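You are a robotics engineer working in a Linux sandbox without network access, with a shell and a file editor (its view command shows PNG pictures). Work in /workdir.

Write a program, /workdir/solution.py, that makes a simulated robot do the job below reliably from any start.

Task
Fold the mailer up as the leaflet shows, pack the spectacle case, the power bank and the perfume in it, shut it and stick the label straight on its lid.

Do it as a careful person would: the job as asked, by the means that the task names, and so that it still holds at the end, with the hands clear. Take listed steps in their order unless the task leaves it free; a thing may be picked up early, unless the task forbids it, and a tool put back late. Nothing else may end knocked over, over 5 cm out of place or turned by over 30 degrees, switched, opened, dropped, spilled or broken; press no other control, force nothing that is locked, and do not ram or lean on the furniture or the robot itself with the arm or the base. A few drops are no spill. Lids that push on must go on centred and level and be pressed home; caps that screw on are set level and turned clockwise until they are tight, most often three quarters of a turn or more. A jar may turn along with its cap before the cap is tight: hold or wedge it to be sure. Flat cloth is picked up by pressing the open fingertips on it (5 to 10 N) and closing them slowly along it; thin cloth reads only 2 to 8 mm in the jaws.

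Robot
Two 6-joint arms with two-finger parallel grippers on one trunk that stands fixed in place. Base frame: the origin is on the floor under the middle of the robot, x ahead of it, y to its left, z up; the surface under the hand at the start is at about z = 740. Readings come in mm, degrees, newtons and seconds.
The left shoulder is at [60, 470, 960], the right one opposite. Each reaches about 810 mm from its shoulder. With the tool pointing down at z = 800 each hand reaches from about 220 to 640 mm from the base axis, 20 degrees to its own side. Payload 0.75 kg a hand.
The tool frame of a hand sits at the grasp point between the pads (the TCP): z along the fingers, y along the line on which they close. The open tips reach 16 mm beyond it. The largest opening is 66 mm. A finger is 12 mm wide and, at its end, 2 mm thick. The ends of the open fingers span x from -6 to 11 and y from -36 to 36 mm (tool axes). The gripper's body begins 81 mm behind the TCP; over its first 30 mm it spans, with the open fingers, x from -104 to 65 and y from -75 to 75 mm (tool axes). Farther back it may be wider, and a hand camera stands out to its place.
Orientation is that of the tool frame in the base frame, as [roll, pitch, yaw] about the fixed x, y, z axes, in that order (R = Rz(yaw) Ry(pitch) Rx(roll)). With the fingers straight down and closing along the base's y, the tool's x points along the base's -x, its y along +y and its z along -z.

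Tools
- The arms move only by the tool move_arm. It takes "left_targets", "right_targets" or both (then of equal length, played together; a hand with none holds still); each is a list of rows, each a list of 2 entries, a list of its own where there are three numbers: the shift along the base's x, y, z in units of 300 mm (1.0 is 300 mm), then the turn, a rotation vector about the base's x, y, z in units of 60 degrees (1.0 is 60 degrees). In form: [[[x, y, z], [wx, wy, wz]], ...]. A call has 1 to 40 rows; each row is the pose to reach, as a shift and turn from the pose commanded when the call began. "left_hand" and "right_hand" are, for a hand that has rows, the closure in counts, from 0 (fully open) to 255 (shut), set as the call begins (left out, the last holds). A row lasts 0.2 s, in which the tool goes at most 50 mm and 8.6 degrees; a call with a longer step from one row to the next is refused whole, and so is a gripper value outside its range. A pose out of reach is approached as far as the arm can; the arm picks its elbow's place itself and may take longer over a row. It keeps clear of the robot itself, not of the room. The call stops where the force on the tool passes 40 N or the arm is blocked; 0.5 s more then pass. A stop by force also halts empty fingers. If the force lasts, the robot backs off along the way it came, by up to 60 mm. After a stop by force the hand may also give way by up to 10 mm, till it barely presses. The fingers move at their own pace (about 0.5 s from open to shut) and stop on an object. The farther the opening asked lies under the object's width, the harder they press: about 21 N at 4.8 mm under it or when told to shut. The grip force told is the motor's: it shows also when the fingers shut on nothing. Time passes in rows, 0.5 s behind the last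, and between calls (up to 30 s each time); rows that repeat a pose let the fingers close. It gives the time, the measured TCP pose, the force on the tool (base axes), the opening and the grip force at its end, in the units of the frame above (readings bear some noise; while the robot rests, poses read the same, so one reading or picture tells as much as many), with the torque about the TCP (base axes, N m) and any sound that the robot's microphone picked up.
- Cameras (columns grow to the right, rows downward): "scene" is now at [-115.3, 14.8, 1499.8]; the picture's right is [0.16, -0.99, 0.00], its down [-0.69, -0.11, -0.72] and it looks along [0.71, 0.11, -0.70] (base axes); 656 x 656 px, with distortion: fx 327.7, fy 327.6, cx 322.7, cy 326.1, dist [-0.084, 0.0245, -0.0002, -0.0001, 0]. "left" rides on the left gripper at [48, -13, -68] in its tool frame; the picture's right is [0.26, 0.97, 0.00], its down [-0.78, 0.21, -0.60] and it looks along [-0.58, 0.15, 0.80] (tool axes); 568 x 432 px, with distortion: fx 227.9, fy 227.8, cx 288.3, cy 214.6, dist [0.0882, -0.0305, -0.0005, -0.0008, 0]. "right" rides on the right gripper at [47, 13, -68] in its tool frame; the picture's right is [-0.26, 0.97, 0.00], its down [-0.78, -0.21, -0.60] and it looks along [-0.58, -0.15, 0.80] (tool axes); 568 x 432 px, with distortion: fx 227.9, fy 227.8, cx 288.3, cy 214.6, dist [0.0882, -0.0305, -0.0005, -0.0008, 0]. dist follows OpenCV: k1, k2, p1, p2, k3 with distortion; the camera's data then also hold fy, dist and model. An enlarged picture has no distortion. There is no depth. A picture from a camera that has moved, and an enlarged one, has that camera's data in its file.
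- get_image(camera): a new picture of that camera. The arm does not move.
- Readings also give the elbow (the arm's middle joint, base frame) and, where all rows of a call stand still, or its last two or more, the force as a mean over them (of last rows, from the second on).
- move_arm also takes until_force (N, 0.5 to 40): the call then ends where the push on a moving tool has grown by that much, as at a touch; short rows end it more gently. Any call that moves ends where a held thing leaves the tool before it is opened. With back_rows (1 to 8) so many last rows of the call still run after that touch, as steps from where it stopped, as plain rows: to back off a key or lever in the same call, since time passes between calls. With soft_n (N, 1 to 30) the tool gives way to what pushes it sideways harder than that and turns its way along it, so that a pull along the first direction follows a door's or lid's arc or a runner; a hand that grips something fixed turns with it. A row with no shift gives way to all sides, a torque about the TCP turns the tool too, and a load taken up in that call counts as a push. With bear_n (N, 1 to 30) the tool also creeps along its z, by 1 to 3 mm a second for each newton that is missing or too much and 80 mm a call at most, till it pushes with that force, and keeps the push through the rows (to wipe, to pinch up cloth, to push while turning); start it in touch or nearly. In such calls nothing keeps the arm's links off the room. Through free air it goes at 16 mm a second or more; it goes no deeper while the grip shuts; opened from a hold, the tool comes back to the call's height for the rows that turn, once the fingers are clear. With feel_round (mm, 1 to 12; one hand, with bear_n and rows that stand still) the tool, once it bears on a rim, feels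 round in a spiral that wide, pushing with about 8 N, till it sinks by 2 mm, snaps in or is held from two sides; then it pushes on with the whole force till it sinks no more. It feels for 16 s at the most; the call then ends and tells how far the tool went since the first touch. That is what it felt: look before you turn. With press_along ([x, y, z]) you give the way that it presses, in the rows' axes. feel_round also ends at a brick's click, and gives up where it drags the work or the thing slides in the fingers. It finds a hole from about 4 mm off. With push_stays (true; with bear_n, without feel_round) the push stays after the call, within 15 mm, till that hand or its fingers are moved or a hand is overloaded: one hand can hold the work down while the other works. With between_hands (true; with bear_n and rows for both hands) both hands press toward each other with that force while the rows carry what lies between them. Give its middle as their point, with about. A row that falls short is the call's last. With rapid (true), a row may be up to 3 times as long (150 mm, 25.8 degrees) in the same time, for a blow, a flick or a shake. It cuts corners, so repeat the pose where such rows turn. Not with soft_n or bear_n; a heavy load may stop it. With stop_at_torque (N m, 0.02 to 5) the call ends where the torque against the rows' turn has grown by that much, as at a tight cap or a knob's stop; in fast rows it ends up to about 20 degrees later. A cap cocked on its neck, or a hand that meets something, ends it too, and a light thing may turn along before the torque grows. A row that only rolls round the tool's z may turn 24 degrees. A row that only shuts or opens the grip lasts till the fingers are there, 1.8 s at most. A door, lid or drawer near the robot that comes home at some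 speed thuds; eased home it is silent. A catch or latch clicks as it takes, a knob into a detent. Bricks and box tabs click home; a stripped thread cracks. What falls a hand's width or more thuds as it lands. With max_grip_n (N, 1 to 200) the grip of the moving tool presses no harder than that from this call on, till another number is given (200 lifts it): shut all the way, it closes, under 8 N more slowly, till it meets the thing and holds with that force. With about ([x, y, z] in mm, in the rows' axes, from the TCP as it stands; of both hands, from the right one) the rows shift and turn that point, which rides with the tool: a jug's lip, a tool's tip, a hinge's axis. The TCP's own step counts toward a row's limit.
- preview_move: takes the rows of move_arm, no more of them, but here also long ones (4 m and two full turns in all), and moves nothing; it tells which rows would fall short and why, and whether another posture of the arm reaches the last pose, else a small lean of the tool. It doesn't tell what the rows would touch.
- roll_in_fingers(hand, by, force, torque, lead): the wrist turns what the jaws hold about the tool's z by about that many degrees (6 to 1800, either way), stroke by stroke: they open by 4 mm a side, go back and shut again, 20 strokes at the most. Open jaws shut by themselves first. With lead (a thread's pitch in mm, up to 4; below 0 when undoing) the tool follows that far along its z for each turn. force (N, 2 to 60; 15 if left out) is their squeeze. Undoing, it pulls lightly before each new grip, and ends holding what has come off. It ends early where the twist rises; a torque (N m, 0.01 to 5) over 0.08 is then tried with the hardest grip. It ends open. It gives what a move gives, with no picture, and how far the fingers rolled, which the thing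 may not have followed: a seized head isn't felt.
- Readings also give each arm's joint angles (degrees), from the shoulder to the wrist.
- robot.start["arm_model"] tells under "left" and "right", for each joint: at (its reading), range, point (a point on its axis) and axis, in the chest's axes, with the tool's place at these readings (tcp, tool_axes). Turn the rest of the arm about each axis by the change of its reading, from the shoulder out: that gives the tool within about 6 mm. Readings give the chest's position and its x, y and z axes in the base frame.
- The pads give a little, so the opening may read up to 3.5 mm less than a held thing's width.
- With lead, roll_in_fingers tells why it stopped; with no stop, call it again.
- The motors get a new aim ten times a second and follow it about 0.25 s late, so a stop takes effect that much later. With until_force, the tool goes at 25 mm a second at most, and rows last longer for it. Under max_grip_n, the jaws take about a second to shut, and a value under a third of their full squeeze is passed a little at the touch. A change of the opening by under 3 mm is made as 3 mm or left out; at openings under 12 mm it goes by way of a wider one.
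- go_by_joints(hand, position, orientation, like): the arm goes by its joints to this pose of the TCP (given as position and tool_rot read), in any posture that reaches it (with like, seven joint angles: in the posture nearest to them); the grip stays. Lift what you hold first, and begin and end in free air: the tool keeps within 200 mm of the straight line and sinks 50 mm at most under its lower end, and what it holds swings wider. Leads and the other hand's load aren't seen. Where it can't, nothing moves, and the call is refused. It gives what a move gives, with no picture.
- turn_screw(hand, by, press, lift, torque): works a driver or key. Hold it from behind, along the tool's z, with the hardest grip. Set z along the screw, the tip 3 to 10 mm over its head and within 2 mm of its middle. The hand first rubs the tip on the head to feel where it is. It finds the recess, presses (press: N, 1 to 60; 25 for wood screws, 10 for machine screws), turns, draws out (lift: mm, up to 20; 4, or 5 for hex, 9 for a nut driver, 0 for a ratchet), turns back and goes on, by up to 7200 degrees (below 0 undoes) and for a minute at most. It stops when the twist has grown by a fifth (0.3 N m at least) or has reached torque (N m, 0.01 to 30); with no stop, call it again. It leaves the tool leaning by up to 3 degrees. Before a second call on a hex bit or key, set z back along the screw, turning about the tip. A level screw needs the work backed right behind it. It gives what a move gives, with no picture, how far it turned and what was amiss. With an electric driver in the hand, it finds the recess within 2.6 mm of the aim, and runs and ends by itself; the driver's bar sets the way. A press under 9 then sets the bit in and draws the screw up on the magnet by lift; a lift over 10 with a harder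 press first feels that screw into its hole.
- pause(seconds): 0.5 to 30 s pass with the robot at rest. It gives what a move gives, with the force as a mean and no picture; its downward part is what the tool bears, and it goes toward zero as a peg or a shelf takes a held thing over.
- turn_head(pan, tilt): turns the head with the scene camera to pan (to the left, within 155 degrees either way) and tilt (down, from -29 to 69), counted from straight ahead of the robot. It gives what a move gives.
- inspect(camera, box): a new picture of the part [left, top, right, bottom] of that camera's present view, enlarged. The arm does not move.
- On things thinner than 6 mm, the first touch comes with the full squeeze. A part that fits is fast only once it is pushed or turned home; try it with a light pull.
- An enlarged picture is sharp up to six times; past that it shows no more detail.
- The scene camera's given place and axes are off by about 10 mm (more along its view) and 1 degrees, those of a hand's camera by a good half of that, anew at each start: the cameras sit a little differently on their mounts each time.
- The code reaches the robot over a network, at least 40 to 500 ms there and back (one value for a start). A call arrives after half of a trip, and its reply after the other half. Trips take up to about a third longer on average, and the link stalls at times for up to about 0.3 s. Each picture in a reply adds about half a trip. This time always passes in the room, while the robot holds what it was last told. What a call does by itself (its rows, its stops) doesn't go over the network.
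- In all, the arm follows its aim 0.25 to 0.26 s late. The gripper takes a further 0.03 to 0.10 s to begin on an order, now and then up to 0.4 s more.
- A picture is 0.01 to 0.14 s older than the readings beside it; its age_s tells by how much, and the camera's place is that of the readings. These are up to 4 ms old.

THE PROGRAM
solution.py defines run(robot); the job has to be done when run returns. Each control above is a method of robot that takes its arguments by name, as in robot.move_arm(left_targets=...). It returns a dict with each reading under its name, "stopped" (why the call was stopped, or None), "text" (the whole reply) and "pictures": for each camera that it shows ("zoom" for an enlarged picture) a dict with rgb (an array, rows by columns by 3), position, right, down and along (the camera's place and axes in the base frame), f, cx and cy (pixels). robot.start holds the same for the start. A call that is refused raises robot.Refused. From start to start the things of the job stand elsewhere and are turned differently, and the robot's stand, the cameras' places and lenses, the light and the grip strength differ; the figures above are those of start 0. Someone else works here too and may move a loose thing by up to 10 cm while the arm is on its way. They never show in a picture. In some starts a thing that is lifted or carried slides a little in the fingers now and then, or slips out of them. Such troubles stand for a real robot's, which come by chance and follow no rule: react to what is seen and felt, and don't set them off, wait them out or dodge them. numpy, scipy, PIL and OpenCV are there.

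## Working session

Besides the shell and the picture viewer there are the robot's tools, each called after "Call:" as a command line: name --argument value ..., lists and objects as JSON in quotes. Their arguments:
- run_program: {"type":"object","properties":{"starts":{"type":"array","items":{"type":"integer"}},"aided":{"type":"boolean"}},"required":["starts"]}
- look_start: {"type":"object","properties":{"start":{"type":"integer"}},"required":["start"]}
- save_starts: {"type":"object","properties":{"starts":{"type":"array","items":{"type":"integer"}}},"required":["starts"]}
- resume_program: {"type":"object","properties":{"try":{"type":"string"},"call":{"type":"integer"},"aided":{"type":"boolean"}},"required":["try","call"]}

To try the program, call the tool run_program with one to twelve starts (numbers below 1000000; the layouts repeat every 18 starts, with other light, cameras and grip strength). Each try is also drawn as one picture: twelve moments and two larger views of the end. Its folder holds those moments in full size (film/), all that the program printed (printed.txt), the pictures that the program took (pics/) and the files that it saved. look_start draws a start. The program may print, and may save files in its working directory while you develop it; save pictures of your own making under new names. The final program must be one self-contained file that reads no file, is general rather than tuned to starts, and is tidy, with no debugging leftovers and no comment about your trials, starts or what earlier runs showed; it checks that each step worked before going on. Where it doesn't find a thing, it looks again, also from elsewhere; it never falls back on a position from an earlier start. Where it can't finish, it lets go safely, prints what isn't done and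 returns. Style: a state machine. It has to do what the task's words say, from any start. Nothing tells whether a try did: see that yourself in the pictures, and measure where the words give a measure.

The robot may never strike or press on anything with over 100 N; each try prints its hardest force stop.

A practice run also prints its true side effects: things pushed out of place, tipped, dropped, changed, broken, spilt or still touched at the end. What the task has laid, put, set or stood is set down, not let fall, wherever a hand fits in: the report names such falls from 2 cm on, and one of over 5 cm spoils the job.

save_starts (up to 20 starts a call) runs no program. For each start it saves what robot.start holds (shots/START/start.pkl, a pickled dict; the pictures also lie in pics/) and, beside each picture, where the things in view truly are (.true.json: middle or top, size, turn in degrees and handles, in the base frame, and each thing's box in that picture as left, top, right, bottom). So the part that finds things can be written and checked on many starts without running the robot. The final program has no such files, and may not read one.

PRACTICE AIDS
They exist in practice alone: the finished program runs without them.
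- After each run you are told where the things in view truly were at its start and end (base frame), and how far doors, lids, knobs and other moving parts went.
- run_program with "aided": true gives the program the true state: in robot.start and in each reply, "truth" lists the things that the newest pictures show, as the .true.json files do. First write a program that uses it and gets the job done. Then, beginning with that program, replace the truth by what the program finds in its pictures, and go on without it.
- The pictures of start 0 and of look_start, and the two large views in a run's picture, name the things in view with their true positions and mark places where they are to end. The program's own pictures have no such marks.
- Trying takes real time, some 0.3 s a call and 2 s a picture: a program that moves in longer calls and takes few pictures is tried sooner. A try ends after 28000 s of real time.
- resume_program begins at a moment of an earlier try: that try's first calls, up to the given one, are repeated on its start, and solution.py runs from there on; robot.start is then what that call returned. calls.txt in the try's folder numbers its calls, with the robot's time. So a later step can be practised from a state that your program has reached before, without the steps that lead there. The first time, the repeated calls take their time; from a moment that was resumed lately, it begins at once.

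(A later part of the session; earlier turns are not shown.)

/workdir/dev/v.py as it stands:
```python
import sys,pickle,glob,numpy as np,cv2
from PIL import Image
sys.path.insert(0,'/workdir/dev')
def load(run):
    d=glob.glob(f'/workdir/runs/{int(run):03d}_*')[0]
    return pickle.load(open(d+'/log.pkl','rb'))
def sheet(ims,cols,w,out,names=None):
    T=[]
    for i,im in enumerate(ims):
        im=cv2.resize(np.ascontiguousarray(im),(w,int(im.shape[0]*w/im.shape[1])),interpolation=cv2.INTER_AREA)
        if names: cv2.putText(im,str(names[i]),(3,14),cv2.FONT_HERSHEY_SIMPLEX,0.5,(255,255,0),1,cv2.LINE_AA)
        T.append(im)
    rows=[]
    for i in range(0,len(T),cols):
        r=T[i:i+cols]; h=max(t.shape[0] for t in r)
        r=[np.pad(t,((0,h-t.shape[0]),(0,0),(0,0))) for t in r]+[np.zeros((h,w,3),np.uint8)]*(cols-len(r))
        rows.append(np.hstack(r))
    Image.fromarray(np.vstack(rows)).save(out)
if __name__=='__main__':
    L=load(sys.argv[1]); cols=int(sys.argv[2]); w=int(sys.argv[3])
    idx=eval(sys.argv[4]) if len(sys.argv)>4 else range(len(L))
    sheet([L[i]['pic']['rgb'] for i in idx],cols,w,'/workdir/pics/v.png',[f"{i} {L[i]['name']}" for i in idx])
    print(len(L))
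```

```bash
cd /workdir/dev; cat core.py; cat b.sh s.sh o.sh
```

```text
"""Folds the mailer, packs it, shuts it and labels it."""
import re
from collections import namedtuple
from itertools import product, takewhile

import cv2
import numpy as np
from scipy.ndimage import map_coordinates
from scipy.optimize import least_squares
from scipy.spatial.transform import Rotation

HANDS = ("left", "right")
SIDE = {"left": 1, "right": -1}
OTHER = {"left": "right", "right": "left"}
TABLE = 740.0
UP = np.array([0.0, 0.0, 1.0])
DOWN = np.diag([-1.0, 1.0, -1.0])
OPEN, SHUT = 66.0, 0.0


class Trouble(Exception):
    """A step did not work."""


class Halt(Trouble):
    """A move was stopped or fell short."""


# ---------------------------------------------------------------- geometry

def vec(*values):
    return np.array(values, float)


def unit(v):
    v = np.asarray(v, float)
    return v / np.linalg.norm(v)


def rot(v):
    """Rotation matrix of a rotation vector in degrees."""
    return cv2.Rodrigues(np.radians(np.asarray(v, float)))[0]


def rotvec(R):
    return np.degrees(Rotation.from_matrix(R).as_rotvec())


def Rx(a):
    c, s = np.cos(np.radians(a)), np.sin(np.radians(a))
    return np.array([[1, 0, 0], [0, c, -s], [0, s, c]])


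def Ry(a):
    c, s = np.cos(np.radians(a)), np.sin(np.radians(a))
    return np.array([[c, 0, s], [0, 1, 0], [-s, 0, c]])


def Rz(a):
    c, s = np.cos(np.radians(a)), np.sin(np.radians(a))
    return np.array([[c, -s, 0], [s, c, 0], [0, 0, 1]])


def wrap(a, period=360.0):
    return (a + period / 2) % period - period / 2


def leaning(heading, lean, roll=0.0):
    """Tool axes with the fingers leaning from straight down toward a heading; at roll 0 the jaws are level."""
    return Rz(heading) @ Ry(-lean) @ DOWN @ Rz(roll)


def axes(along, closing):
    """Tool axes from the way that the fingers point and the way of the tool's y."""
    z = unit(along)
    y = unit(closing - z * (closing @ z))
    return np.column_stack([np.cross(y, z), y, z])


# ---------------------------------------------------------------- arms

UPPER_ARM, FOREARM, HAND_LENGTH = vec(59.55, 0, 300), 300.0, 199.75
JOINT_RANGE = np.array([[-175, 175], [-104, 70], [2, 178], [-175, 175], [-105, 126], [-175, 175]], float)
JOINT_LAG = vec(0.1, 0.7, 0.4, 0.2, 0.2, 0.22)       # degrees by which a moving joint trails its command
JOINT_GIVE = vec(0.8, 0.215, 0.27, 0.5, 0.27, 1.0)   # degrees by which it gives for each N m
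TIP = vec(0, 0, 16)
Row = namedtuple("Row", "aim q way push command")


def shoulder(hand):
    return vec(60, 470 * SIDE[hand], 960)


def links(hand, q):
    """Elbow, wrist, TCP and tool axes of the ideal arm."""
    s = -SIDE[hand]
    upper = Rz(s * q[0]) @ Ry(q[1])
    fore = upper @ Ry(q[2])
    tool = fore @ Rz(s * q[3]) @ Ry(q[4]) @ Rz(s * q[5])
    elbow = shoulder(hand) + upper @ UPPER_ARM
    wrist = elbow + fore[:, 2] * FOREARM
    return elbow, wrist, wrist + tool[:, 2] * HAND_LENGTH, tool


def solve_joints(hand, p, R, like=None):
    """Joint angles of the ideal arm for a TCP pose, or None where it is too far."""
    s = -SIDE[hand]
    w = p - R[:, 2] * HAND_LENGTH - shoulder(hand)
    out, far, upper = np.hypot(w[0], w[1]), np.linalg.norm(w), np.linalg.norm(UPPER_ARM)
    if not 60 < far < upper + FOREARM:
        return None
    lift = np.arctan2(out, w[2]) - np.arccos((upper ** 2 + far ** 2 - FOREARM ** 2) / (2 * upper * far))
    fore = np.degrees(np.arctan2(out - upper * np.sin(lift), w[2] - upper * np.cos(lift)))
    turn = np.degrees(np.arctan2(w[1], w[0]))
    pitch = np.degrees(lift - np.arctan2(UPPER_ARM[0], UPPER_ARM[2]))
    M = (Rz(turn) @ Ry(fore)).T @ R
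    a, b, c = np.degrees([np.arctan2(M[1, 2], M[0, 2]), np.arccos(np.clip(M[2, 2], -1, 1)),
                          np.arctan2(M[2, 1], -M[2, 0])])
    both = [wrap(vec(s * turn, pitch, fore - pitch, s * (a + flip), b * (1 - flip / 90), s * (c + flip)))
            for flip in (0, 180)]
    return both[0] if like is None else min(both, key=lambda q: np.abs(q - like).sum())


def joint_loads(hand, q, push):
    """Torques (N m) about the joints from the arm's weight, and those that make the fingertips exert a force."""
    elbow, wrist, p, R = links(hand, q)
    s, root = -SIDE[hand], shoulder(hand)
    base = Rz(s * q[0])
    axis = np.array([s * UP, base[:, 1], base[:, 1], s * unit(wrist - elbow),
                     (base @ Ry(q[1] + q[2]) @ Rz(s * q[3]))[:, 1], s * R[:, 2]])
    origin = np.array([root, root, elbow, wrist, wrist, wrist])
    masses = ((0.8, root + 0.7 * (elbow - root), 2), (0.75, elbow + 0.55 * (wrist - elbow), 3),
              (0.75, wrist + R @ vec(-8, 0, 95), 6))
    weight = sum(-9.81e-3 * kg * np.cross(axis, at - origin)[:, 2] * (np.arange(6) < joints) for kg, at, joints in masses)
    return weight, np.cross(axis, p + R @ TIP - origin) @ push / 1000


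class Arm:
    """One arm's readings, its commanded pose and the errors that lie between its readings and the truth."""

    def __init__(self, hand):
        self.hand = hand
        self.errors = np.zeros(17)      # joint zeros (6), shoulder shift (3) and tilt (2), camera shift (3) and turn (3)
        self.way = np.zeros(6)          # the way that each joint went last, -1 to 1
        self.sag = vec(0, 0.17, 0.17, 0.7, 0.6, 0)      # degrees by which a joint sinks for each N m of weight
        self.trim = np.zeros(3)
        self.push = np.zeros(3)         # the force that the fingertips are told to exert
        self.opening = OPEN
        self.read = self.q = self.force = self.gap = self.commanded = self.aim = self.aim_q = None

    def take(self, reply):
        R = Rotation.from_euler("xyz", reply[self.hand + "_tool_rot"], degrees=True).as_matrix()
        self.read = np.array(reply[self.hand + "_position"], float), R
        told = np.delete(np.array(reply[self.hand + "_joint angles"], float), 2)
        exact = solve_joints(self.hand, *self.read, like=told)
        self.q = exact if exact is not None and np.abs(exact - told).max() < 0.4 else told
        self.force = np.array(reply[self.hand + "_force"], float)
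        self.gap = reply[self.hand + "_finger_gap"]

    def pose(self, q=None, errors=None):
        """The true TCP pose at these readings."""
        e = self.errors if errors is None else errors
        p, R = links(self.hand, (self.q if q is None else q) + e[:6])[2:]
        tilt, root = rot([e[9], e[10], 0]), shoulder(self.hand)
        return root + e[6:9] + tilt @ (p - root), tilt @ R

    def point(self, offset=TIP):
        p, R = self.pose()
        return p + R @ offset

    def readings_for(self, p, R, like=None):
        """The joint readings at which the TCP truly has this pose, or None."""
        e, root = self.errors, shoulder(self.hand)
        tilt = rot([e[9], e[10], 0])
        q = solve_joints(self.hand, root + tilt.T @ (p - e[6:9] - root), tilt.T @ R, like)
        return None if q is None else q - e[:6]

    def command_for(self, q, way, push):
        """The pose to command so that the joints come to these readings."""
        weight, load = joint_loads(self.hand, q, push)
        return links(self.hand, q + way * JOINT_LAG - weight * self.sag + load * JOINT_GIVE)[2:]

    def row(self):
        return Row(self.aim, self.aim_q, self.way, self.push, self.commanded)

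    def row_after(self, last, aim, push):
        q = self.readings_for(aim[0] + self.trim, aim[1], last.q)
        if q is None or np.abs(q - last.q).max() > 60 or (np.abs(q - JOINT_RANGE.mean(1)) > np.ptp(JOINT_RANGE, axis=1) / 2 - 2).any():
            raise Trouble(f"the {self.hand} hand does not reach")
        strain = joint_loads(self.hand, q, push - last.push)[1] * JOINT_GIVE
        way = np.clip(last.way + (q - last.q + strain) / 0.25, -1, 1)
        return Row(aim, q, way, push, self.command_for(q, way, push))

    def start_over(self):
        """Aims at where the tool is, as the robot does after a stop."""
        self.commanded, self.aim, self.aim_q = self.read, self.pose(), self.q
        self.way, self.trim, self.push = np.zeros(6), np.zeros(3), np.zeros(3)

    def learn_sag(self):
        """After a move through free air, learns from where the shoulder and the elbow came to rest."""
        weight = joint_loads(self.hand, self.q, np.zeros(3))[0]
        for joint in (1, 2):
            if abs(self.way[joint]) == 1 and weight[joint] > 2:
                self.sag[joint] += 0.3 * np.clip((self.q - self.aim_q)[joint] / weight[joint], -0.2, 0.2)

    def room(self, p, R):
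        """How many degrees the joints keep from their ends and from a straight wrist or elbow."""
        q = self.readings_for(p, R)
        if q is None:
            return -99.0
        return min((q - JOINT_RANGE[:, 0]).min(), (JOINT_RANGE[:, 1] - q).min(), q[4] - 8, q[2] - 18)


def span(a, b, step, turn):
    """How many steps of these sizes lie between two poses."""
    return max(np.linalg.norm(b[0] - a[0]) / step, np.linalg.norm(rotvec(b[1] @ a[1].T)) / turn)


def between(a, b, t, pivot=np.zeros(3)):
    """A pose between two, with a point of the tool on a straight line."""
    return pose_at((a[0] + a[1] @ pivot) * (1 - t) + (b[0] + b[1] @ pivot) * t, rot(rotvec(b[1] @ a[1].T) * t) @ a[1], pivot)


def pose_at(point, R, offset=TIP):
    """The TCP pose that puts a point of the tool at a place."""
    return np.asarray(point, float) - R @ offset, R


class Rig:
    """The robot, moved in true poses."""

    def __init__(self, robot):
        self.robot = robot
        self.arms = {hand: Arm(hand) for hand in HANDS}
        self.scene_error = np.zeros(6)
        self.scene = None
        self.clicks = 0
        self.reply = self.take(robot.start)

    def take(self, reply):
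        for arm in self.arms.values():
            arm.take(reply)
        self.clicks += sum(line.count("click") for line in reply["text"].splitlines() if line.startswith("heard"))
        self.reply = reply
        return reply

    def jump(self, hand, pose):
        """Goes to a pose through free air by the joints, after which the commanded pose is known."""
        arm = self.arms[hand]
        q = arm.readings_for(*pose)
        p, R = arm.command_for(q, np.zeros(6), np.zeros(3))
        angles = Rotation.from_matrix(R).as_euler("xyz", degrees=True)
        self.take(self.robot.go_by_joints(hand=hand, position=p.tolist(), orientation=angles.tolist(),
                                          like=np.insert(q, 2, 0).tolist()))
        arm.commanded, arm.aim, arm.aim_q = (p, R), pose, q
        arm.trim, arm.push, arm.way = np.zeros(3), np.zeros(3), np.zeros(6)

    @staticmethod
    def cut(last, row):
        """A row as so many that none is too long for the robot."""
        parts = int(max(span(last[hand].command, row[hand].command, 48, 8.3) for hand in row)) + 1
        return [{hand: row[hand]._replace(command=between(last[hand].command, row[hand].command, n / parts)) for hand in row}
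                for n in range(1, parts + 1)]

    def rows_for(self, paths, pushes, step, turn, pivot):
        """Cuts the paths into rows; a row gives for each hand the aim, its readings, way and push, and the command."""
        rows = [{hand: self.arms[hand].row() for hand in paths}]
        for k in range(max(len(path) for path in paths.values())):
            start = rows[-1]
            goals = {hand: path[min(k, len(path) - 1)] for hand, path in paths.items()}
            push = {hand: pushes[hand][min(k, len(pushes[hand]) - 1)] for hand in paths}
            count = int(np.ceil(max(max(span(start[hand].aim, goal, step, turn), 1,
                                        np.linalg.norm(push[hand] - start[hand].push) / 3)
                                    for hand, goal in goals.items())))
            for t in np.arange(1, count + 1) / count:
                last = rows[-1]
                rows += self.cut(last, {hand: self.arms[hand].row_after(last[hand], between(start[hand].aim, goal, t, pivot),
                                                                        start[hand].push * (1 - t) + push[hand] * t)
                                        for hand, goal in goals.items()})
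        return rows[1:]

    def move(self, paths, step=40.0, turn=7.0, rest=0, grip=None, push=None, pivot=TIP, **options):
        """Moves hands along lists of true poses; push gives the force that a hand is to exert, or one for each pose."""
        pushes = {hand: np.atleast_2d((push or {}).get(hand, np.zeros(3))) for hand in paths}
        rows = self.rows_for(paths, pushes, step, turn, pivot)
        for hand, gap in (grip or {}).items():
            self.arms[hand].opening = gap
        self.play(rows + rows[-1:] * rest, **options)

    def play(self, rows, carrying=False, **options):
        """Sends rows to the robot. Card that springs out of the fingers ends a call; unless a thing is being carried,
        the rows then go on."""
        while rows:
            count = sum(1 for _ in takewhile(lambda row: all(span(self.arms[hand].commanded, row[hand].command, 1e4, 160) < 1
                                                             for hand in row), rows[:40]))
            call, done, rows = dict(options), rows[:count], rows[count:]
            for hand in done[0]:
                p0, R0 = self.arms[hand].commanded
                call[hand + "_targets"] = [[((p - p0) / 300).tolist(), (rotvec(R @ R0.T) / 60).tolist()]
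                                           for p, R in (row[hand].command for row in done)]
                call[hand + "_hand"] = round(255 * (1 - self.arms[hand].opening / OPEN))
            reply = self.take(self.robot.move_arm(**call))
            for hand, row in done[-1].items():
                arm = self.arms[hand]
                arm.aim, arm.aim_q, arm.way, arm.push, arm.commanded = row
            stop = reply["stopped"] or ("a hand fell short of its way" if "out of reach" in reply["text"] else None)
            if stop and "left the tool" in stop and not carrying:
                rows = self.resumed(done[min(count, int(re.search(r"\d+", stop)[0])) - 1:] + rows)
            elif stop:
                for arm in self.arms.values():
                    arm.start_over()
                raise Halt(stop)

    def resumed(self, rows):
        """The rows that lead both hands from where a stop left them back to these rows."""
        rows = [{hand: row.get(hand, arm.row()) for hand, arm in self.arms.items()} for row in rows]
        for arm in self.arms.values():
            arm.commanded = arm.read
        return self.cut({hand: arm.row() for hand, arm in self.arms.items()}, rows[0]) + rows

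    def by_joints(self, hand, pose):
        """Poses on the way to a pose on which all joints turn evenly."""
        arm = self.arms[hand]
        q = arm.readings_for(*pose)
        if q is None:
            raise Trouble(f"the {hand} hand does not reach")
        count = int(np.abs(q - arm.aim_q).max() / 12) + 1
        return [arm.pose(arm.aim_q + (q - arm.aim_q) * t) for t in np.arange(1, count + 1) / count]

    def go(self, hand, *poses, **options):
        for name in ("grip", "push"):
            if name in options:
                options[name] = {hand: options[name]}
        self.move({hand: list(poses)}, **options)

    def shift(self, hand, by, **options):
        p, R = self.arms[hand].aim
        self.go(hand, (p + by, R), **options)

    def grip(self, hand, opening, rest=2, **options):
        self.go(hand, self.arms[hand].aim, grip=opening, rest=rest, **options)

    def miss(self, hand, offset=TIP):
        """By how much a point of the tool falls short of its aim."""
        arm = self.arms[hand]
        return arm.aim[0] + arm.aim[1] @ offset - arm.point(offset)

    def settle(self, hand, offset=TIP, within=0.8, tries=3):
        """Trims the command in free air till the point is at its aim."""
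        arm = self.arms[hand]
        for _ in range(tries):
            miss = self.miss(hand, offset)
            if np.linalg.norm(miss) < within:
                break
            arm.trim = np.clip(arm.trim + 0.6 * miss, -6, 6)
            self.go(hand, arm.aim, rest=1)

    def look(self, camera, at=None, half=None):
        """A picture of a camera; with a point and a half width, an enlarged one of what lies round that point."""
        if at is None:
            view = View(self.robot.get_image(camera=camera)["pictures"][camera])
        else:
            middle = self.scene.project(at)
            size = half * self.scene.focal[0] / ((at - self.scene.pose[0]) @ self.scene.pose[1][:, 2])
            box = np.clip(np.r_[middle - size, middle + size], 0, self.scene.rgb.shape[0]).astype(int)
            view = View(self.robot.inspect(camera=camera, box=box.tolist())["pictures"]["zoom"])
        if camera == "scene":
            view.pose = moved(view.told, self.scene_error)
            if at is None:
                self.scene = view
        else:
            arm = self.arms[camera]
            p, R = arm.read
            view.hand, view.q, view.gap = camera, arm.q, arm.gap
            view.mount = R.T @ (view.told[0] - p), R.T @ view.told[1]
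            view.pose = hand_camera(arm, view.q, view.mount)
        return view
#!/bin/bash
# b.sh exp.py [RUN name startN]
e=$1; shift
CK="$*" /workdir/dev/mk.sh core.py see.py model.py hand.py job0.py fold.py $(cat /workdir/dev/more.txt 2>/dev/null) dbg.py dev_st.py $e
#!/bin/bash
cd /workdir/dev; ./o.sh; python3 v.py $(ls ../runs | tail -1 | cut -c1-3) "$@"
#!/bin/bash
# show out.txt of newest run(s)
n=$(ls /workdir/runs | tail -1 | cut -c1-3); for d in /workdir/runs/${1:-$n}_*; do echo "# $d"; cat $d/out.txt; done
```

```bash
cd /workdir/dev; cat model.py hand.py job0.py; cat fold.py
```

```text
# ---------------------------------------------------------------- the mailer's panels

# Each panel of the left half: its parent, the flat way from its crease outward, the crease's distance that way, and its
# flat outline. Panels whose outline begins on the middle line span both halves.
PANELS = {
    "base": (None, (0, 0), 0, [(-59, 0), (-59, 98), (59, 98), (59, 0)]),
    "front": ("base", (-1, 0), 59, [(-121.5, 0), (-121.5, 95), (-59, 95), (-59, 0)]),
    "back": ("base", (1, 0), 59, [(59, 0), (59, 95), (122, 95), (122, 0)]),
    "lid": ("back", (1, 0), 122, [(122, 0), (122, 86.5), (238.5, 86.5), (238.5, 0)]),
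    "tuck": ("lid", (1, 0), 238.5, [(238.5, 0), (238.5, 82), (274, 82), (288, 76), (295, 61), (295, 0)]),
    "front ear": ("front", (0, 1), 95, [(-119.6, 95), (-118, 124), (-104, 148), (-66.5, 148), (-62.3, 144), (-62.3, 95)]),
    "back ear": ("back", (0, 1), 95, [(62.3, 95), (62.3, 144), (66.5, 148), (104, 148), (118, 124), (119.6, 95)]),
    "outer": ("base", (0, 1), 98, [(-60.3, 98), (-60.3, 161), (60.3, 161), (60.3, 98)]),
    "top": ("outer", (0, 1), 161, [(-56, 161), (-56, 168), (56, 168), (56, 161)]),
    "inner": ("top", (0, 1), 168, [(-56, 168), (-53, 226), (53, 226), (56, 168)]),
    "wing": ("lid", (0, 1), 86.5, [(126, 86.5), (128, 99), (137, 112.7), (161, 132), (174.5, 140), (211.5, 140), (231, 87.5)]),
}
MIRROR = {"left": vec(1, 1, 1), "right": vec(1, -1, 1)}


def folded(panel, angles, points):
    """Where flat points (x, y, z) of a panel of the left half lie with the creases at these angles."""
    points = np.asarray(points, float)
    while panel != "base":
        parent, (x, y), distance, _ = PANELS[panel]
        crease = vec(x * distance, y * distance, CARD / 2)
        points = crease + (points - crease) @ rot(vec(y, -x, 0) * angles.get(panel, 0.0)).T
        panel = parent
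    return points


# ---------------------------------------------------------------- a hand at the mailer

FINGER = vec(0, 34, 16)     # the tip of the open gripper's working finger


class Hand:
    """A hand at work on the mailer. It is told everything in the mailer's axes, as if it were the left hand."""

    def __init__(self, job, name):
        self.job, self.name, self.rig, self.arm = job, name, job.rig, job.rig.arms[name]
        self.mirror = MIRROR[name]

    def pose(self, point, R, offset=TIP):
        m, box = self.mirror, self.job.box
        return pose_at(box.at(m * point), box.R @ (m[:, None] * R * m), m * offset)

    def where(self, offset=TIP):
        return self.mirror * self.job.box.local(self.arm.point(self.mirror * offset))

    def go(self, *stops, offset=TIP, push=(0, 0, 0), braced=0.0, grip=None, **options):
        """Leads a point of the tool through stops, each a place and the tool's axes. With braced, the other hand
        pushes back with that share of the level push."""
        paths = {self.name: [self.pose(*stop, offset) for stop in stops]}
        pushes = {self.name: self.job.box.way(self.mirror * np.atleast_2d(push))}
        if braced:
            other = self.rig.arms[OTHER[self.name]]
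            paths[other.hand] = [other.aim]
            pushes[other.hand] = pushes[self.name] * vec(-braced, -braced, 0) + UP * other.push[2]
        self.rig.move(paths, pivot=self.mirror * offset, push=pushes, grip=None if grip is None else {self.name: grip},
                      **options)

    def travel(self, *stops, offset=TIP, **options):
        """Goes by the joints to the first stop and straight on through the others."""
        poses = [self.pose(*stop, offset) for stop in stops]
        self.rig.go(self.name, *self.rig.by_joints(self.name, poses[0]), *poses[1:], **options)

    def settle(self, offset=TIP):
        self.rig.settle(self.name, self.mirror * offset)

    def rise(self, height, **options):
        self.arm.trim = np.zeros(3)
        self.rig.shift(self.name, UP * max(0.0, TABLE + height - self.arm.aim[0][2]), **options)

    def hold(self, x, y, R, z=CARD + 1, force=12.0, grip=SHUT):
        """Presses the fingertips on the card."""
        self.travel(((x, y, z + 80), R), ((x, y, z + 7), R), grip=grip)
        self.go(((x, y, z), R), step=4)
        self.go(((x, y, z), R), push=(0, 0, -force))

    def let_go(self, height=90.0):
        self.rig.shift(self.name, UP * 6, step=6)
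        self.rise(height)


# ---------------------------------------------------------------- the job

# Where each hand looks at the blank from: fingertip x, y, z by the blank's axes; heading, lean and roll of the left hand.
STATIONS = ((70, 90, 170, -60, 10, -90), (40, 120, 130, -90, 40, -90), (-40, 40, 110, -40, 45, -50),
            (130, 60, 120, -130, 40, -130), (20, 20, 100, -90, 25, -150), (-30, 180, 110, -60, 20, -40),
            (150, 10, 110, -70, 35, -80), (0, 200, 100, -100, 45, -110), (-60, 0, 120, -20, 30, -110),
            (60, 100, 80, -80, 5, -30))


class Setup:
    """Finds the blank and learns from it where the hands and the cameras truly are."""

    def __init__(self, robot):
        self.robot, self.rig = robot, Rig(robot)
        self.arms = self.rig.arms
        self.box = None

    def park(self, *hands):
        self.rig.move({hand: self.rig.by_joints(hand, (vec(270, 440 * SIDE[hand], 1040), DOWN)) for hand in hands},
                      )

    def survey(self):
        for hand in HANDS:
            self.rig.jump(hand, self.arms[hand].pose())
        self.park(*HANDS)
        for pan, tilt in ((5, 56), (25, 50), (-20, 50)):
            self.rig.take(self.robot.turn_head(pan=pan, tilt=tilt))
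            self.box, score = find_blank(self.rig.look("scene"))
            if score > 0.5:
                return
        raise Trouble("the flat mailer is not in sight")

    def calibrate(self):
        rig, rough, sightings = self.rig, self.box, []
        for hand in HANDS:
            s, arm, own = SIDE[hand], self.arms[hand], []
            for x, y, z, heading, lean, roll in STATIONS:
                pose = pose_at(self.box.at(x, s * y, z), leaning(s * heading, lean, s * roll))
                if arm.room(*pose) < 8:
                    continue
                rig.go(hand, *rig.by_joints(hand, pose))
                arm.learn_sag()
                view = rig.look(hand)
                if own:
                    sighting = Sighting(view, self.box, (30, 20, 12, 6, 3, 2) if len(own) < 3 else (12, 6, 3, 2))
                else:
                    sighting = Sighting(view, find_blank(view)[0] or self.box, (45, 30, 20, 12, 6, 3, 2))
                if sighting.count < 40:
                    continue
                own.append(sighting)
                self.box, misses = adjust_arms(self.arms, sightings + own, self.box, rough)
                arm.aim = arm.pose(arm.aim_q)
            if len(own) < 5:
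                raise Trouble(f"the {hand} hand's camera does not see the mailer well")
            sightings += own
            self.park(hand)
        say('cal', misses, self.box.origin, self.box.angle, true_mailer())
        for arm in self.arms.values():
            arm.aim = arm.pose(arm.aim_q)
        view = rig.look("scene", self.box.at(90, 0, 0), 290)
        seen = find_blank(view)[0] or self.box
        pose = self.box.camera_seeing(seen, view.pose)
        view.pose = pose
        by = fit_outline(view, self.box.edges(FLAT_EDGES), lambda v: moved(pose, v), vec(30, 30, 30, 2, 2, 2), (20, 10, 5, 2))[0]
        pose = moved(pose, by)
        rig.scene_error = np.r_[pose[0] - view.told[0], rotvec(pose[1] @ view.told[1].T)]
        rig.scene.pose = moved(rig.scene.told, rig.scene_error)


# ---------------------------------------------------------------- folding

def curve(table):
    """The function that joins the points of a table by straight lines."""
    return lambda x: np.interp(x, list(table), list(table.values()))


def arc(start, end, step=8.0):
    return np.linspace(start, end, int(abs(end - start) / step) + 2)


set_after = curve({8: 0, 20: 6, 56: 24, 104: 54, 166: 90})      # the angle that a crease keeps after a fold


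class Crease:
    """A point on a crease, with the way out along the unfolded panel, that panel's inner normal and the crease's length."""

    def __init__(self, origin, out, length, up=UP):
        self.origin, self.out, self.length, self.up = vec(*origin), vec(*out), length, vec(*up)

    def turn(self, angle):
        return rot(np.cross(self.out, self.up) * angle)

    def point(self, angle, radius, behind=0.0):
        """A point of the folded panel, or this far behind its middle plane."""
        return self.origin + self.turn(angle) @ (self.out * radius - self.up * behind)

    def carry(self, angle, point):
        return self.origin + self.turn(angle) @ (point - self.origin)

    def polar(self, point):
        """The angle and the radius at which a point lies."""
        out, up = (point - self.origin) @ self.out, (point - self.origin) @ self.up
        return vec(np.degrees(np.arctan2(up, out)), np.hypot(out, up))

    def force(self, angle, radius, inward=0.0):
        """The force that folds the panel on, together with one toward the crease."""
        return self.turn(angle) @ (self.up * self.length * (0.5 + angle / 140) / radius - self.out * inward)

    def fork(self, lean, side=1):
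        """Tool axes for an open gripper whose working finger is the outer one; its tip leans toward the crease."""
        return self.turn(-lean) @ axes(-self.up, self.out * side)


def back(y):
    return Crease((59, y, CARD / 2), (1, 0, 0), 190)


def front(y):
    return Crease((-59, y, CARD / 2), (-1, 0, 0), 190)


def flank(x):
    return Crease((x, 98, CARD / 2), (0, 1, 0), 120)


INNER = FINGER * [1, -1, 1]     # the tip of the other finger
PAD = vec(0, 0, 6)


class Folder(Setup):
    """Folds the blank up."""

    def __init__(self, robot):
        super().__init__(robot)
        self.left, self.right = self.hands = [Hand(self, name) for name in HANDS]

    def drag(self, goal):
        """Slides the mailer to a place with a hand on each side flap."""
        rig, start = self.rig, self.box
        R, spot = leaning(-60, 12), vec(40, 140, CARD + 2)

        def both(point, force=0.0, **options):
            rig.move({hand.name: [hand.pose(point, R)] for hand in self.hands},
                     push=dict.fromkeys(HANDS, -force * UP), **options)

        rig.move({hand.name: rig.by_joints(hand.name, hand.pose(spot + vec(0, 30, 90), R)) for hand in self.hands},
                 grip=dict.fromkeys(HANDS, SHUT))
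        both(spot + UP * 6)
        both(spot, 6, step=4)
        by = vec(*(goal.origin - start.origin)[:2], goal.angle - start.angle)
        paths = {name: [] for name in HANDS}
        for share in np.linspace(0.25, 1, 4):
            self.box = start.changed(by * [share, min(1, 2 * share), share])
            for hand in self.hands:
                paths[hand.name].append(hand.pose(spot, R))
        rig.move(paths, step=10, push={name: -7 * UP + 5 * unit(paths[name][-1][0] - self.arms[name].aim[0])
                                       for name in HANDS})
        both(spot, 4)
        both(spot + UP * 6, step=6)
        both(spot + vec(0, 50, 100))

    def clear(self, *hands):
        """Takes hands out of the scene camera's way."""
        self.rig.move({hand.name: self.rig.by_joints(hand.name, pose_at(vec(self.box.origin[0] - 20, SIDE[hand.name] * 300, 900),
                                                                        Rz(SIDE[hand.name] * -90) @ Ry(-20) @ DOWN @ Rz(SIDE[hand.name] * -90)))
                       for hand in hands or self.hands})

    def pry(self, hand, crease, radius, pinch, height, slant=0.0, side=1):
        """Raises a flat panel by pressing a fingertip against its edge, whose normal is turned by slant. Gives the
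        height to which the edge came along."""
        normal, finger = Rz(slant) @ crease.out, FINGER * [1, side, 1]

        def stop(t, out=1.0, up=0.0):
            point = crease.point(t, radius) + crease.turn(t) @ normal * out
            return point + UP * (level - CARD / 2 + up), Rz(slant) @ crease.fork(15 - 0.2 * t, side)

        def outside():
            point = hand.where(finger) + UP * (CARD / 2 - level)
            t = crease.polar(point)[0]
            return (point - crease.point(t, radius)) @ crease.turn(t) @ normal

        level, log = 0.5, []
        hand.travel(stop(0, 7, 70), stop(0, 7, 8), offset=finger, grip=OPEN)
        hand.settle(finger)
        hand.go(stop(0, 7), offset=finger, push=-4 * UP, step=4)
        level, edge = hand.where(finger)[2], outside()
        log.append((level, edge))
        for force in (4, 7, 10, 13):
            hand.go(stop(0, 0), offset=finger, push=-force * normal - (3 + force / 6) * UP, step=3, braced=0.75)
            edge, before = outside(), edge
            log.append((hand.where(finger)[2], edge))
            if force > 4 and edge < 3.5 and before - edge < 0.8:
                break
        level, reached = min(level, hand.where(finger)[2]), 0.0
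        for lift in (0, 2, 5, 10, *range(15, height + 30, 6)):
            t = np.degrees(np.arcsin(min(lift, reached + 10) / radius))
            lifting = (crease.force(t, radius) + UP * (1.5 + 0.5 * max(0, lift - reached - 10))) * min(1, lift / 6)
            hand.go(stop(t, edge), offset=finger, step=9, braced=0.85, push=lifting - crease.turn(t) @ normal * pinch)
            log.append((hand.where(finger)[2], outside()))
            if outside() < edge - 10:
                break
            reached = hand.where(finger)[2] - level
            if reached > height:
                break
        say('   pry', ' '.join(f'{z:.1f}/{o:.1f}' for z, o in log))
        self.mark('pried', hand, finger)
        hand.go(stop(t, 3), stop(t * 0.6, 14), offset=finger, step=12, braced=0.7)
        return reached

    def sweep(self, hand, crease, end, radius, tool, side=1, inward=4.0, run_up=12.0):
        """Slips a fingertip under a panel that has been pried up, and folds the panel on. The fingertip's radius and
        the tool's axes go by the angle."""
        finger, level = FINGER * [1, side, 1], 0.0

        def stop(t, out=0.0, up=0.0):
            point = crease.point(t, radius(t) + out, min(3, t / 5))
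            return (*point[:2], max(point[2], level) + up), tool(t)

        hand.travel(stop(0, run_up, 20), stop(0, run_up, 6), offset=finger, grip=OPEN)
        hand.go(stop(0, run_up, -1), offset=finger, push=-4 * UP, step=4)
        level = hand.where(finger)[2] + 2.4
        hand.go(stop(0, run_up), offset=finger)
        hand.settle(finger)
        say('   level', level - 2.4, hand.where(finger))
        level += 0.8
        hand.go(stop(0), offset=finger, step=8, push=UP)
        self.mark('under', hand, finger)
        hand.go(*map(stop, arc(0, end)), offset=finger, step=radius(end) / 7, rest=1, braced=0.7,
                push=[crease.force(t, radius(t), np.interp(t, (25, 50), (inward, 0))) for t in arc(0, end)])
        self.mark('swept', hand, finger)
        return stop

    # The back wall

    def lift_lid(self):
        self.right.hold(100, 55, leaning(-70, 40, 165), force=20)
        self.pry(self.left, Crease((122, 110, CARD / 2), (1, 0, 0), 173), 100.6, 10, 60, 20, side=-1)
        self.right.let_go(40)
        self.mark('lid', self.left, INNER)

    def raise_back_wall(self):
        hand, crease = self.left, back(102)
        turn, pitch, lean = curve({15: 20, 50: 0}), curve({35: 40, 110: 10}), curve({5: 8, 45: 37})
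        self.right.hold(-30, -5, leaning(-82, 40, 165), force=16)
        stop = self.sweep(hand, crease, 120, curve({0: 146, 32: 133, 75: 103}),
                          lambda t: Rz(turn(t)) @ Ry(pitch(t)) @ leaning(-90, lean(t), 180), -1, 0, 24)
        hand.go(*map(stop, arc(120, 40, 14)[1:]), offset=INNER, step=30, braced=0.7)
        self.rig.shift(hand.name, self.box.way(15, 70, 5))
        self.right.let_go()
        self.mark('back', hand, bw=45)

    # The front wall

    def wall_grip(self):
        """The stop at which a hand pinches the upright front wall."""
        return front(43).point(90, 22), leaning(-90, 24, 180)

    def raise_front_wall(self):
        hand, crease = self.left, front(22)
        R = crease.turn(-20) @ leaning(-90, 15)
        self.right.hold(40, 50, leaning(-96, 31, -135), force=20)
        self.pry(hand, front(-25), 62.5, 12, 30, side=-1)
        stop = self.sweep(hand, crease, 140, curve({0: 57, 30: 52, 64: 48, 140: 48, 170: 52}), lambda t: R, -1)
        for t, force in ((152, 12), (160, 17), (163, 20), (165, 23), (166, 26)):
            hand.go(stop(t), offset=INNER, step=5, push=-force * UP, rest=1)
            self.mark('pressed', hand, INNER)
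            if np.linalg.norm(hand.arm.force) > 31:
                break
        hand.go(*map(stop, arc(160, 75, 16)), offset=INNER, step=14, braced=0.7)
        self.mark('released', hand, INNER, fw=90)
        hand.rise(130)
        self.right.let_go(130)

    def pinch(self, hand):
        self.rig.grip(hand.name, SHUT)
        hand.go(self.wall_grip(), push=-14 * UP)

    def take_front_wall(self, hand):
        point, R = self.wall_grip()
        hand.travel((point - R[:, 2] * 70, R), (point, R), grip=30)
        hand.settle()
        self.pinch(hand)

    def leave_front_wall(self, hand):
        point, R = self.wall_grip()
        hand.go((point, R))
        hand.go((point, R), grip=24, rest=1)
        hand.go((point + vec(0, 10, 60), R), (point + vec(0, 40, 130), R))

    # The ears

    def fold_front_ear(self, hand):
        """Leads the ear round with the inner finger and squeezes it against the wall."""
        crease, R = Crease((-59, 95, 30), (0, 1, 0), 57, up=(1, 0, 0)), leaning(-90, 24)
        start = crease.point(-65, 42)
        hand.travel((start + UP * 70, R), (start, R), offset=FINGER, grip=OPEN)
        hand.go(*[(crease.point(t, 37), R) for t in arc(-60, 140, 16)], offset=FINGER, step=12)
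        self.mark('led', hand, FINGER)
        hand.go(((-55, 64, 30), R), grip=15, rest=2, step=8)
        self.mark('squeezed', hand)
        hand.go(*[(crease.point(t, 37), R) for t in arc(140, 60, 20)], (crease.point(60, 37) + UP * 70, R), offset=FINGER,
                grip=OPEN, step=16)
        self.mark('ear', hand, **{hand.name[0] + 'fe': 90})

    def fold_back_ear(self, hand, rest):
        """Sweeps the ear up and over with the outer finger, following the wall as it gives."""
        wall, radius = curve({0: rest, 40: rest + 5, 90: rest, 170: rest - 8}), curve({0: 47, 40: 42, 90: 36, 170: 38})

        def crease(t):
            return Crease(back(95).point(wall(t), 26), (0, 1, 0), 57, up=back(0).turn(wall(t)) @ UP)

        def stop(t, by=(0, 0, 0)):
            return crease(t).point(t, radius(t), 4) + by, Ry(-14) @ flank(0).fork(curve({0: 22, 90: 10, 170: 18})(t))

        hand.travel(stop(0, (0, 20, 80)), stop(0, (0, 20, -2)), offset=FINGER, grip=OPEN)
        hand.go(stop(0, (0, 0, -2)), offset=FINGER, step=10)
        self.mark('under', hand, FINGER)
        hand.go(*map(stop, arc(0, 162, 12)), offset=FINGER, step=9, rest=1, push=[crease(t).force(t, 40) for t in arc(0, 162, 12)])
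        self.mark('over', hand, FINGER)
        hand.go(*map(stop, arc(162, 70, 20)), stop(70, (0, 10, 70)), offset=FINGER, step=16)
        self.mark('ear', hand, **{hand.name[0] + 'be': 90})

    # The side walls

    def carry(self, hand, stop, goal, force=14.0):
        """Slides the mailer to a place by the hand that pinches it."""
        hand.go(stop, push=-2 * UP)
        self.box = goal
        hand.go(stop, step=18, turn=5, push=-2 * UP)
        hand.go(stop, push=-force * UP)

    def raise_side(self, hand, lift, set_down, pitch):
        """Gets the outer finger under the lifted side flap and curls the flap up and over."""
        def stop(y, z, lean=34):
            return (-10, y, z), Ry(-np.interp(y, (120, 200), (pitch, 0))) @ flank(0).fork(lean)

        lift()
        hand.travel(stop(243, 70, 28), stop(240, 4), offset=FINGER, grip=OPEN)
        hand.settle(FINGER)
        hand.go(stop(222, 4), stop(214, 11), offset=FINGER, step=7)
        self.mark('under', hand, FINGER)
        set_down()
        self.mark('down', hand, FINGER)
        way = [(200, 36), (182, 64), (152, 90), (118, 102), (85, 99), (66, 86), (58, 66)]
        push = [(0, -1.5, 1), (0, -1.5, 1), (0, -1.5, 0), (0, -2, 0), (0, -2, -1), (0, -1.5, -2), (0, 0, -3)]
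        hand.go(*[stop(*point) for point in way], offset=FINGER, step=11, push=push, braced=0.7)
        self.mark('curled', hand, FINGER)
        hand.go(*[stop(*point) for point in way[-2:1:-1]], stop(165, 150), offset=FINGER, step=22, braced=0.7)
        self.mark('side', hand, FINGER)

    def ear_grip(self, wall):
        return back(95).point(wall, 10, -36), Ry(-np.interp(wall, (30, 86), (-18, 27))) @ flank(0).fork(0, -1)

    def take_back_ear(self, hand, rest):
        point, R = self.ear_grip(rest)
        hand.travel((point - R[:, 2] * 90, R), (point, R), offset=PAD, grip=30)
        hand.settle(PAD)
        self.rig.grip(hand.name, SHUT)
        self.mark('pinched', hand, PAD)

    def draw_back_wall(self, hand, start, end):
        """Draws the back wall up by its ear; once it is upright, the fingertips press on the base."""
        forward, down = curve({0: 1, 15: 2, 50: 0}), curve({35: 3, 55: 8, 80: 9, 86: 18})
        hand.go(*map(self.ear_grip, arc(start, end)), offset=PAD, step=6,
                push=[(-forward(t - start), 0, -down(t)) for t in arc(start, end)])
        self.mark('drawn', hand, PAD)

    def leave_back_ear(self, hand):
        point, R = self.ear_grip(86)
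        hand.go((point + UP * 3, R), offset=PAD)
        hand.go((point + UP * 3, R), offset=PAD, grip=24, rest=1)
        hand.go((point - R[:, 2] * 70, R), (point - R[:, 2] * 90 + vec(0, 50, 30), R), offset=PAD)

    def roll_grip(self, lean=0, pitch=22):
        return (-8, 94.5, 25), Ry(-pitch) @ flank(0).fork(lean)

    def roll_side(self, hand, raise_wall):
        """Rolls the inner wall over with the far finger while the near one backs the outer wall, and squeezes."""
        def stop(y, z, lean):
            return (-10, y, z), Ry(-22) @ flank(0).fork(lean)

        hand.travel(stop(172, 150, 36), stop(170, 92, 36), offset=INNER, grip=OPEN)
        hand.go(stop(135, 97, 38), stop(112, 101, 40), offset=INNER, step=11, push=(0, -1.5, 0), braced=0.7)
        self.mark('r112', hand, INNER)
        raise_wall()
        for point, push in zip([stop(80, 97, 42), stop(62, 84, 42)], [(0, -2, -1), (0, -1.5, -2)]):
            hand.go(point, offset=INNER, step=11, push=push, braced=0.7)
            self.mark('r60', hand, INNER)
        for near, far in (((100, 43), (54, 64)), ((100, 35), (58, 45)), ((100, 28), (69, 30)), ((100, 22), (82, 21))):
            across = vec(*near) - far
            hand.go(stop(*(vec(*near) + far) / 2, np.degrees(np.arctan2(-across[1], across[0]))),
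                    grip=np.linalg.norm(across), step=10, push=-3 * UP, braced=0.7)
            self.mark('roll', hand)
        hand.go(self.roll_grip(), grip=SHUT, rest=3)
        self.mark('squeezed', hand)

    def leave_roll(self, hand):
        point, R = self.roll_grip()
        hand.go((point, R))
        hand.go((point, R), grip=30, rest=1)
        hand.go((point - R[:, 2] * 65, R), (point - R[:, 2] * 80 + vec(0, 50, 10), R))

    def latch(self, hand):
        """Rocks the pinched roll: leaning out lifts the tabs over the base, leaning in sinks them into their slots."""
        heard = self.rig.clicks
        for lean in (8, 0, -9, 11, 0, -12):
            hand.go(self.roll_grip(lean), rest=2, turn=3)
            self.mark(f'lean{lean}', hand)
            if self.rig.clicks >= heard + 2:
                break
        hand.go(self.roll_grip(), turn=3)
```

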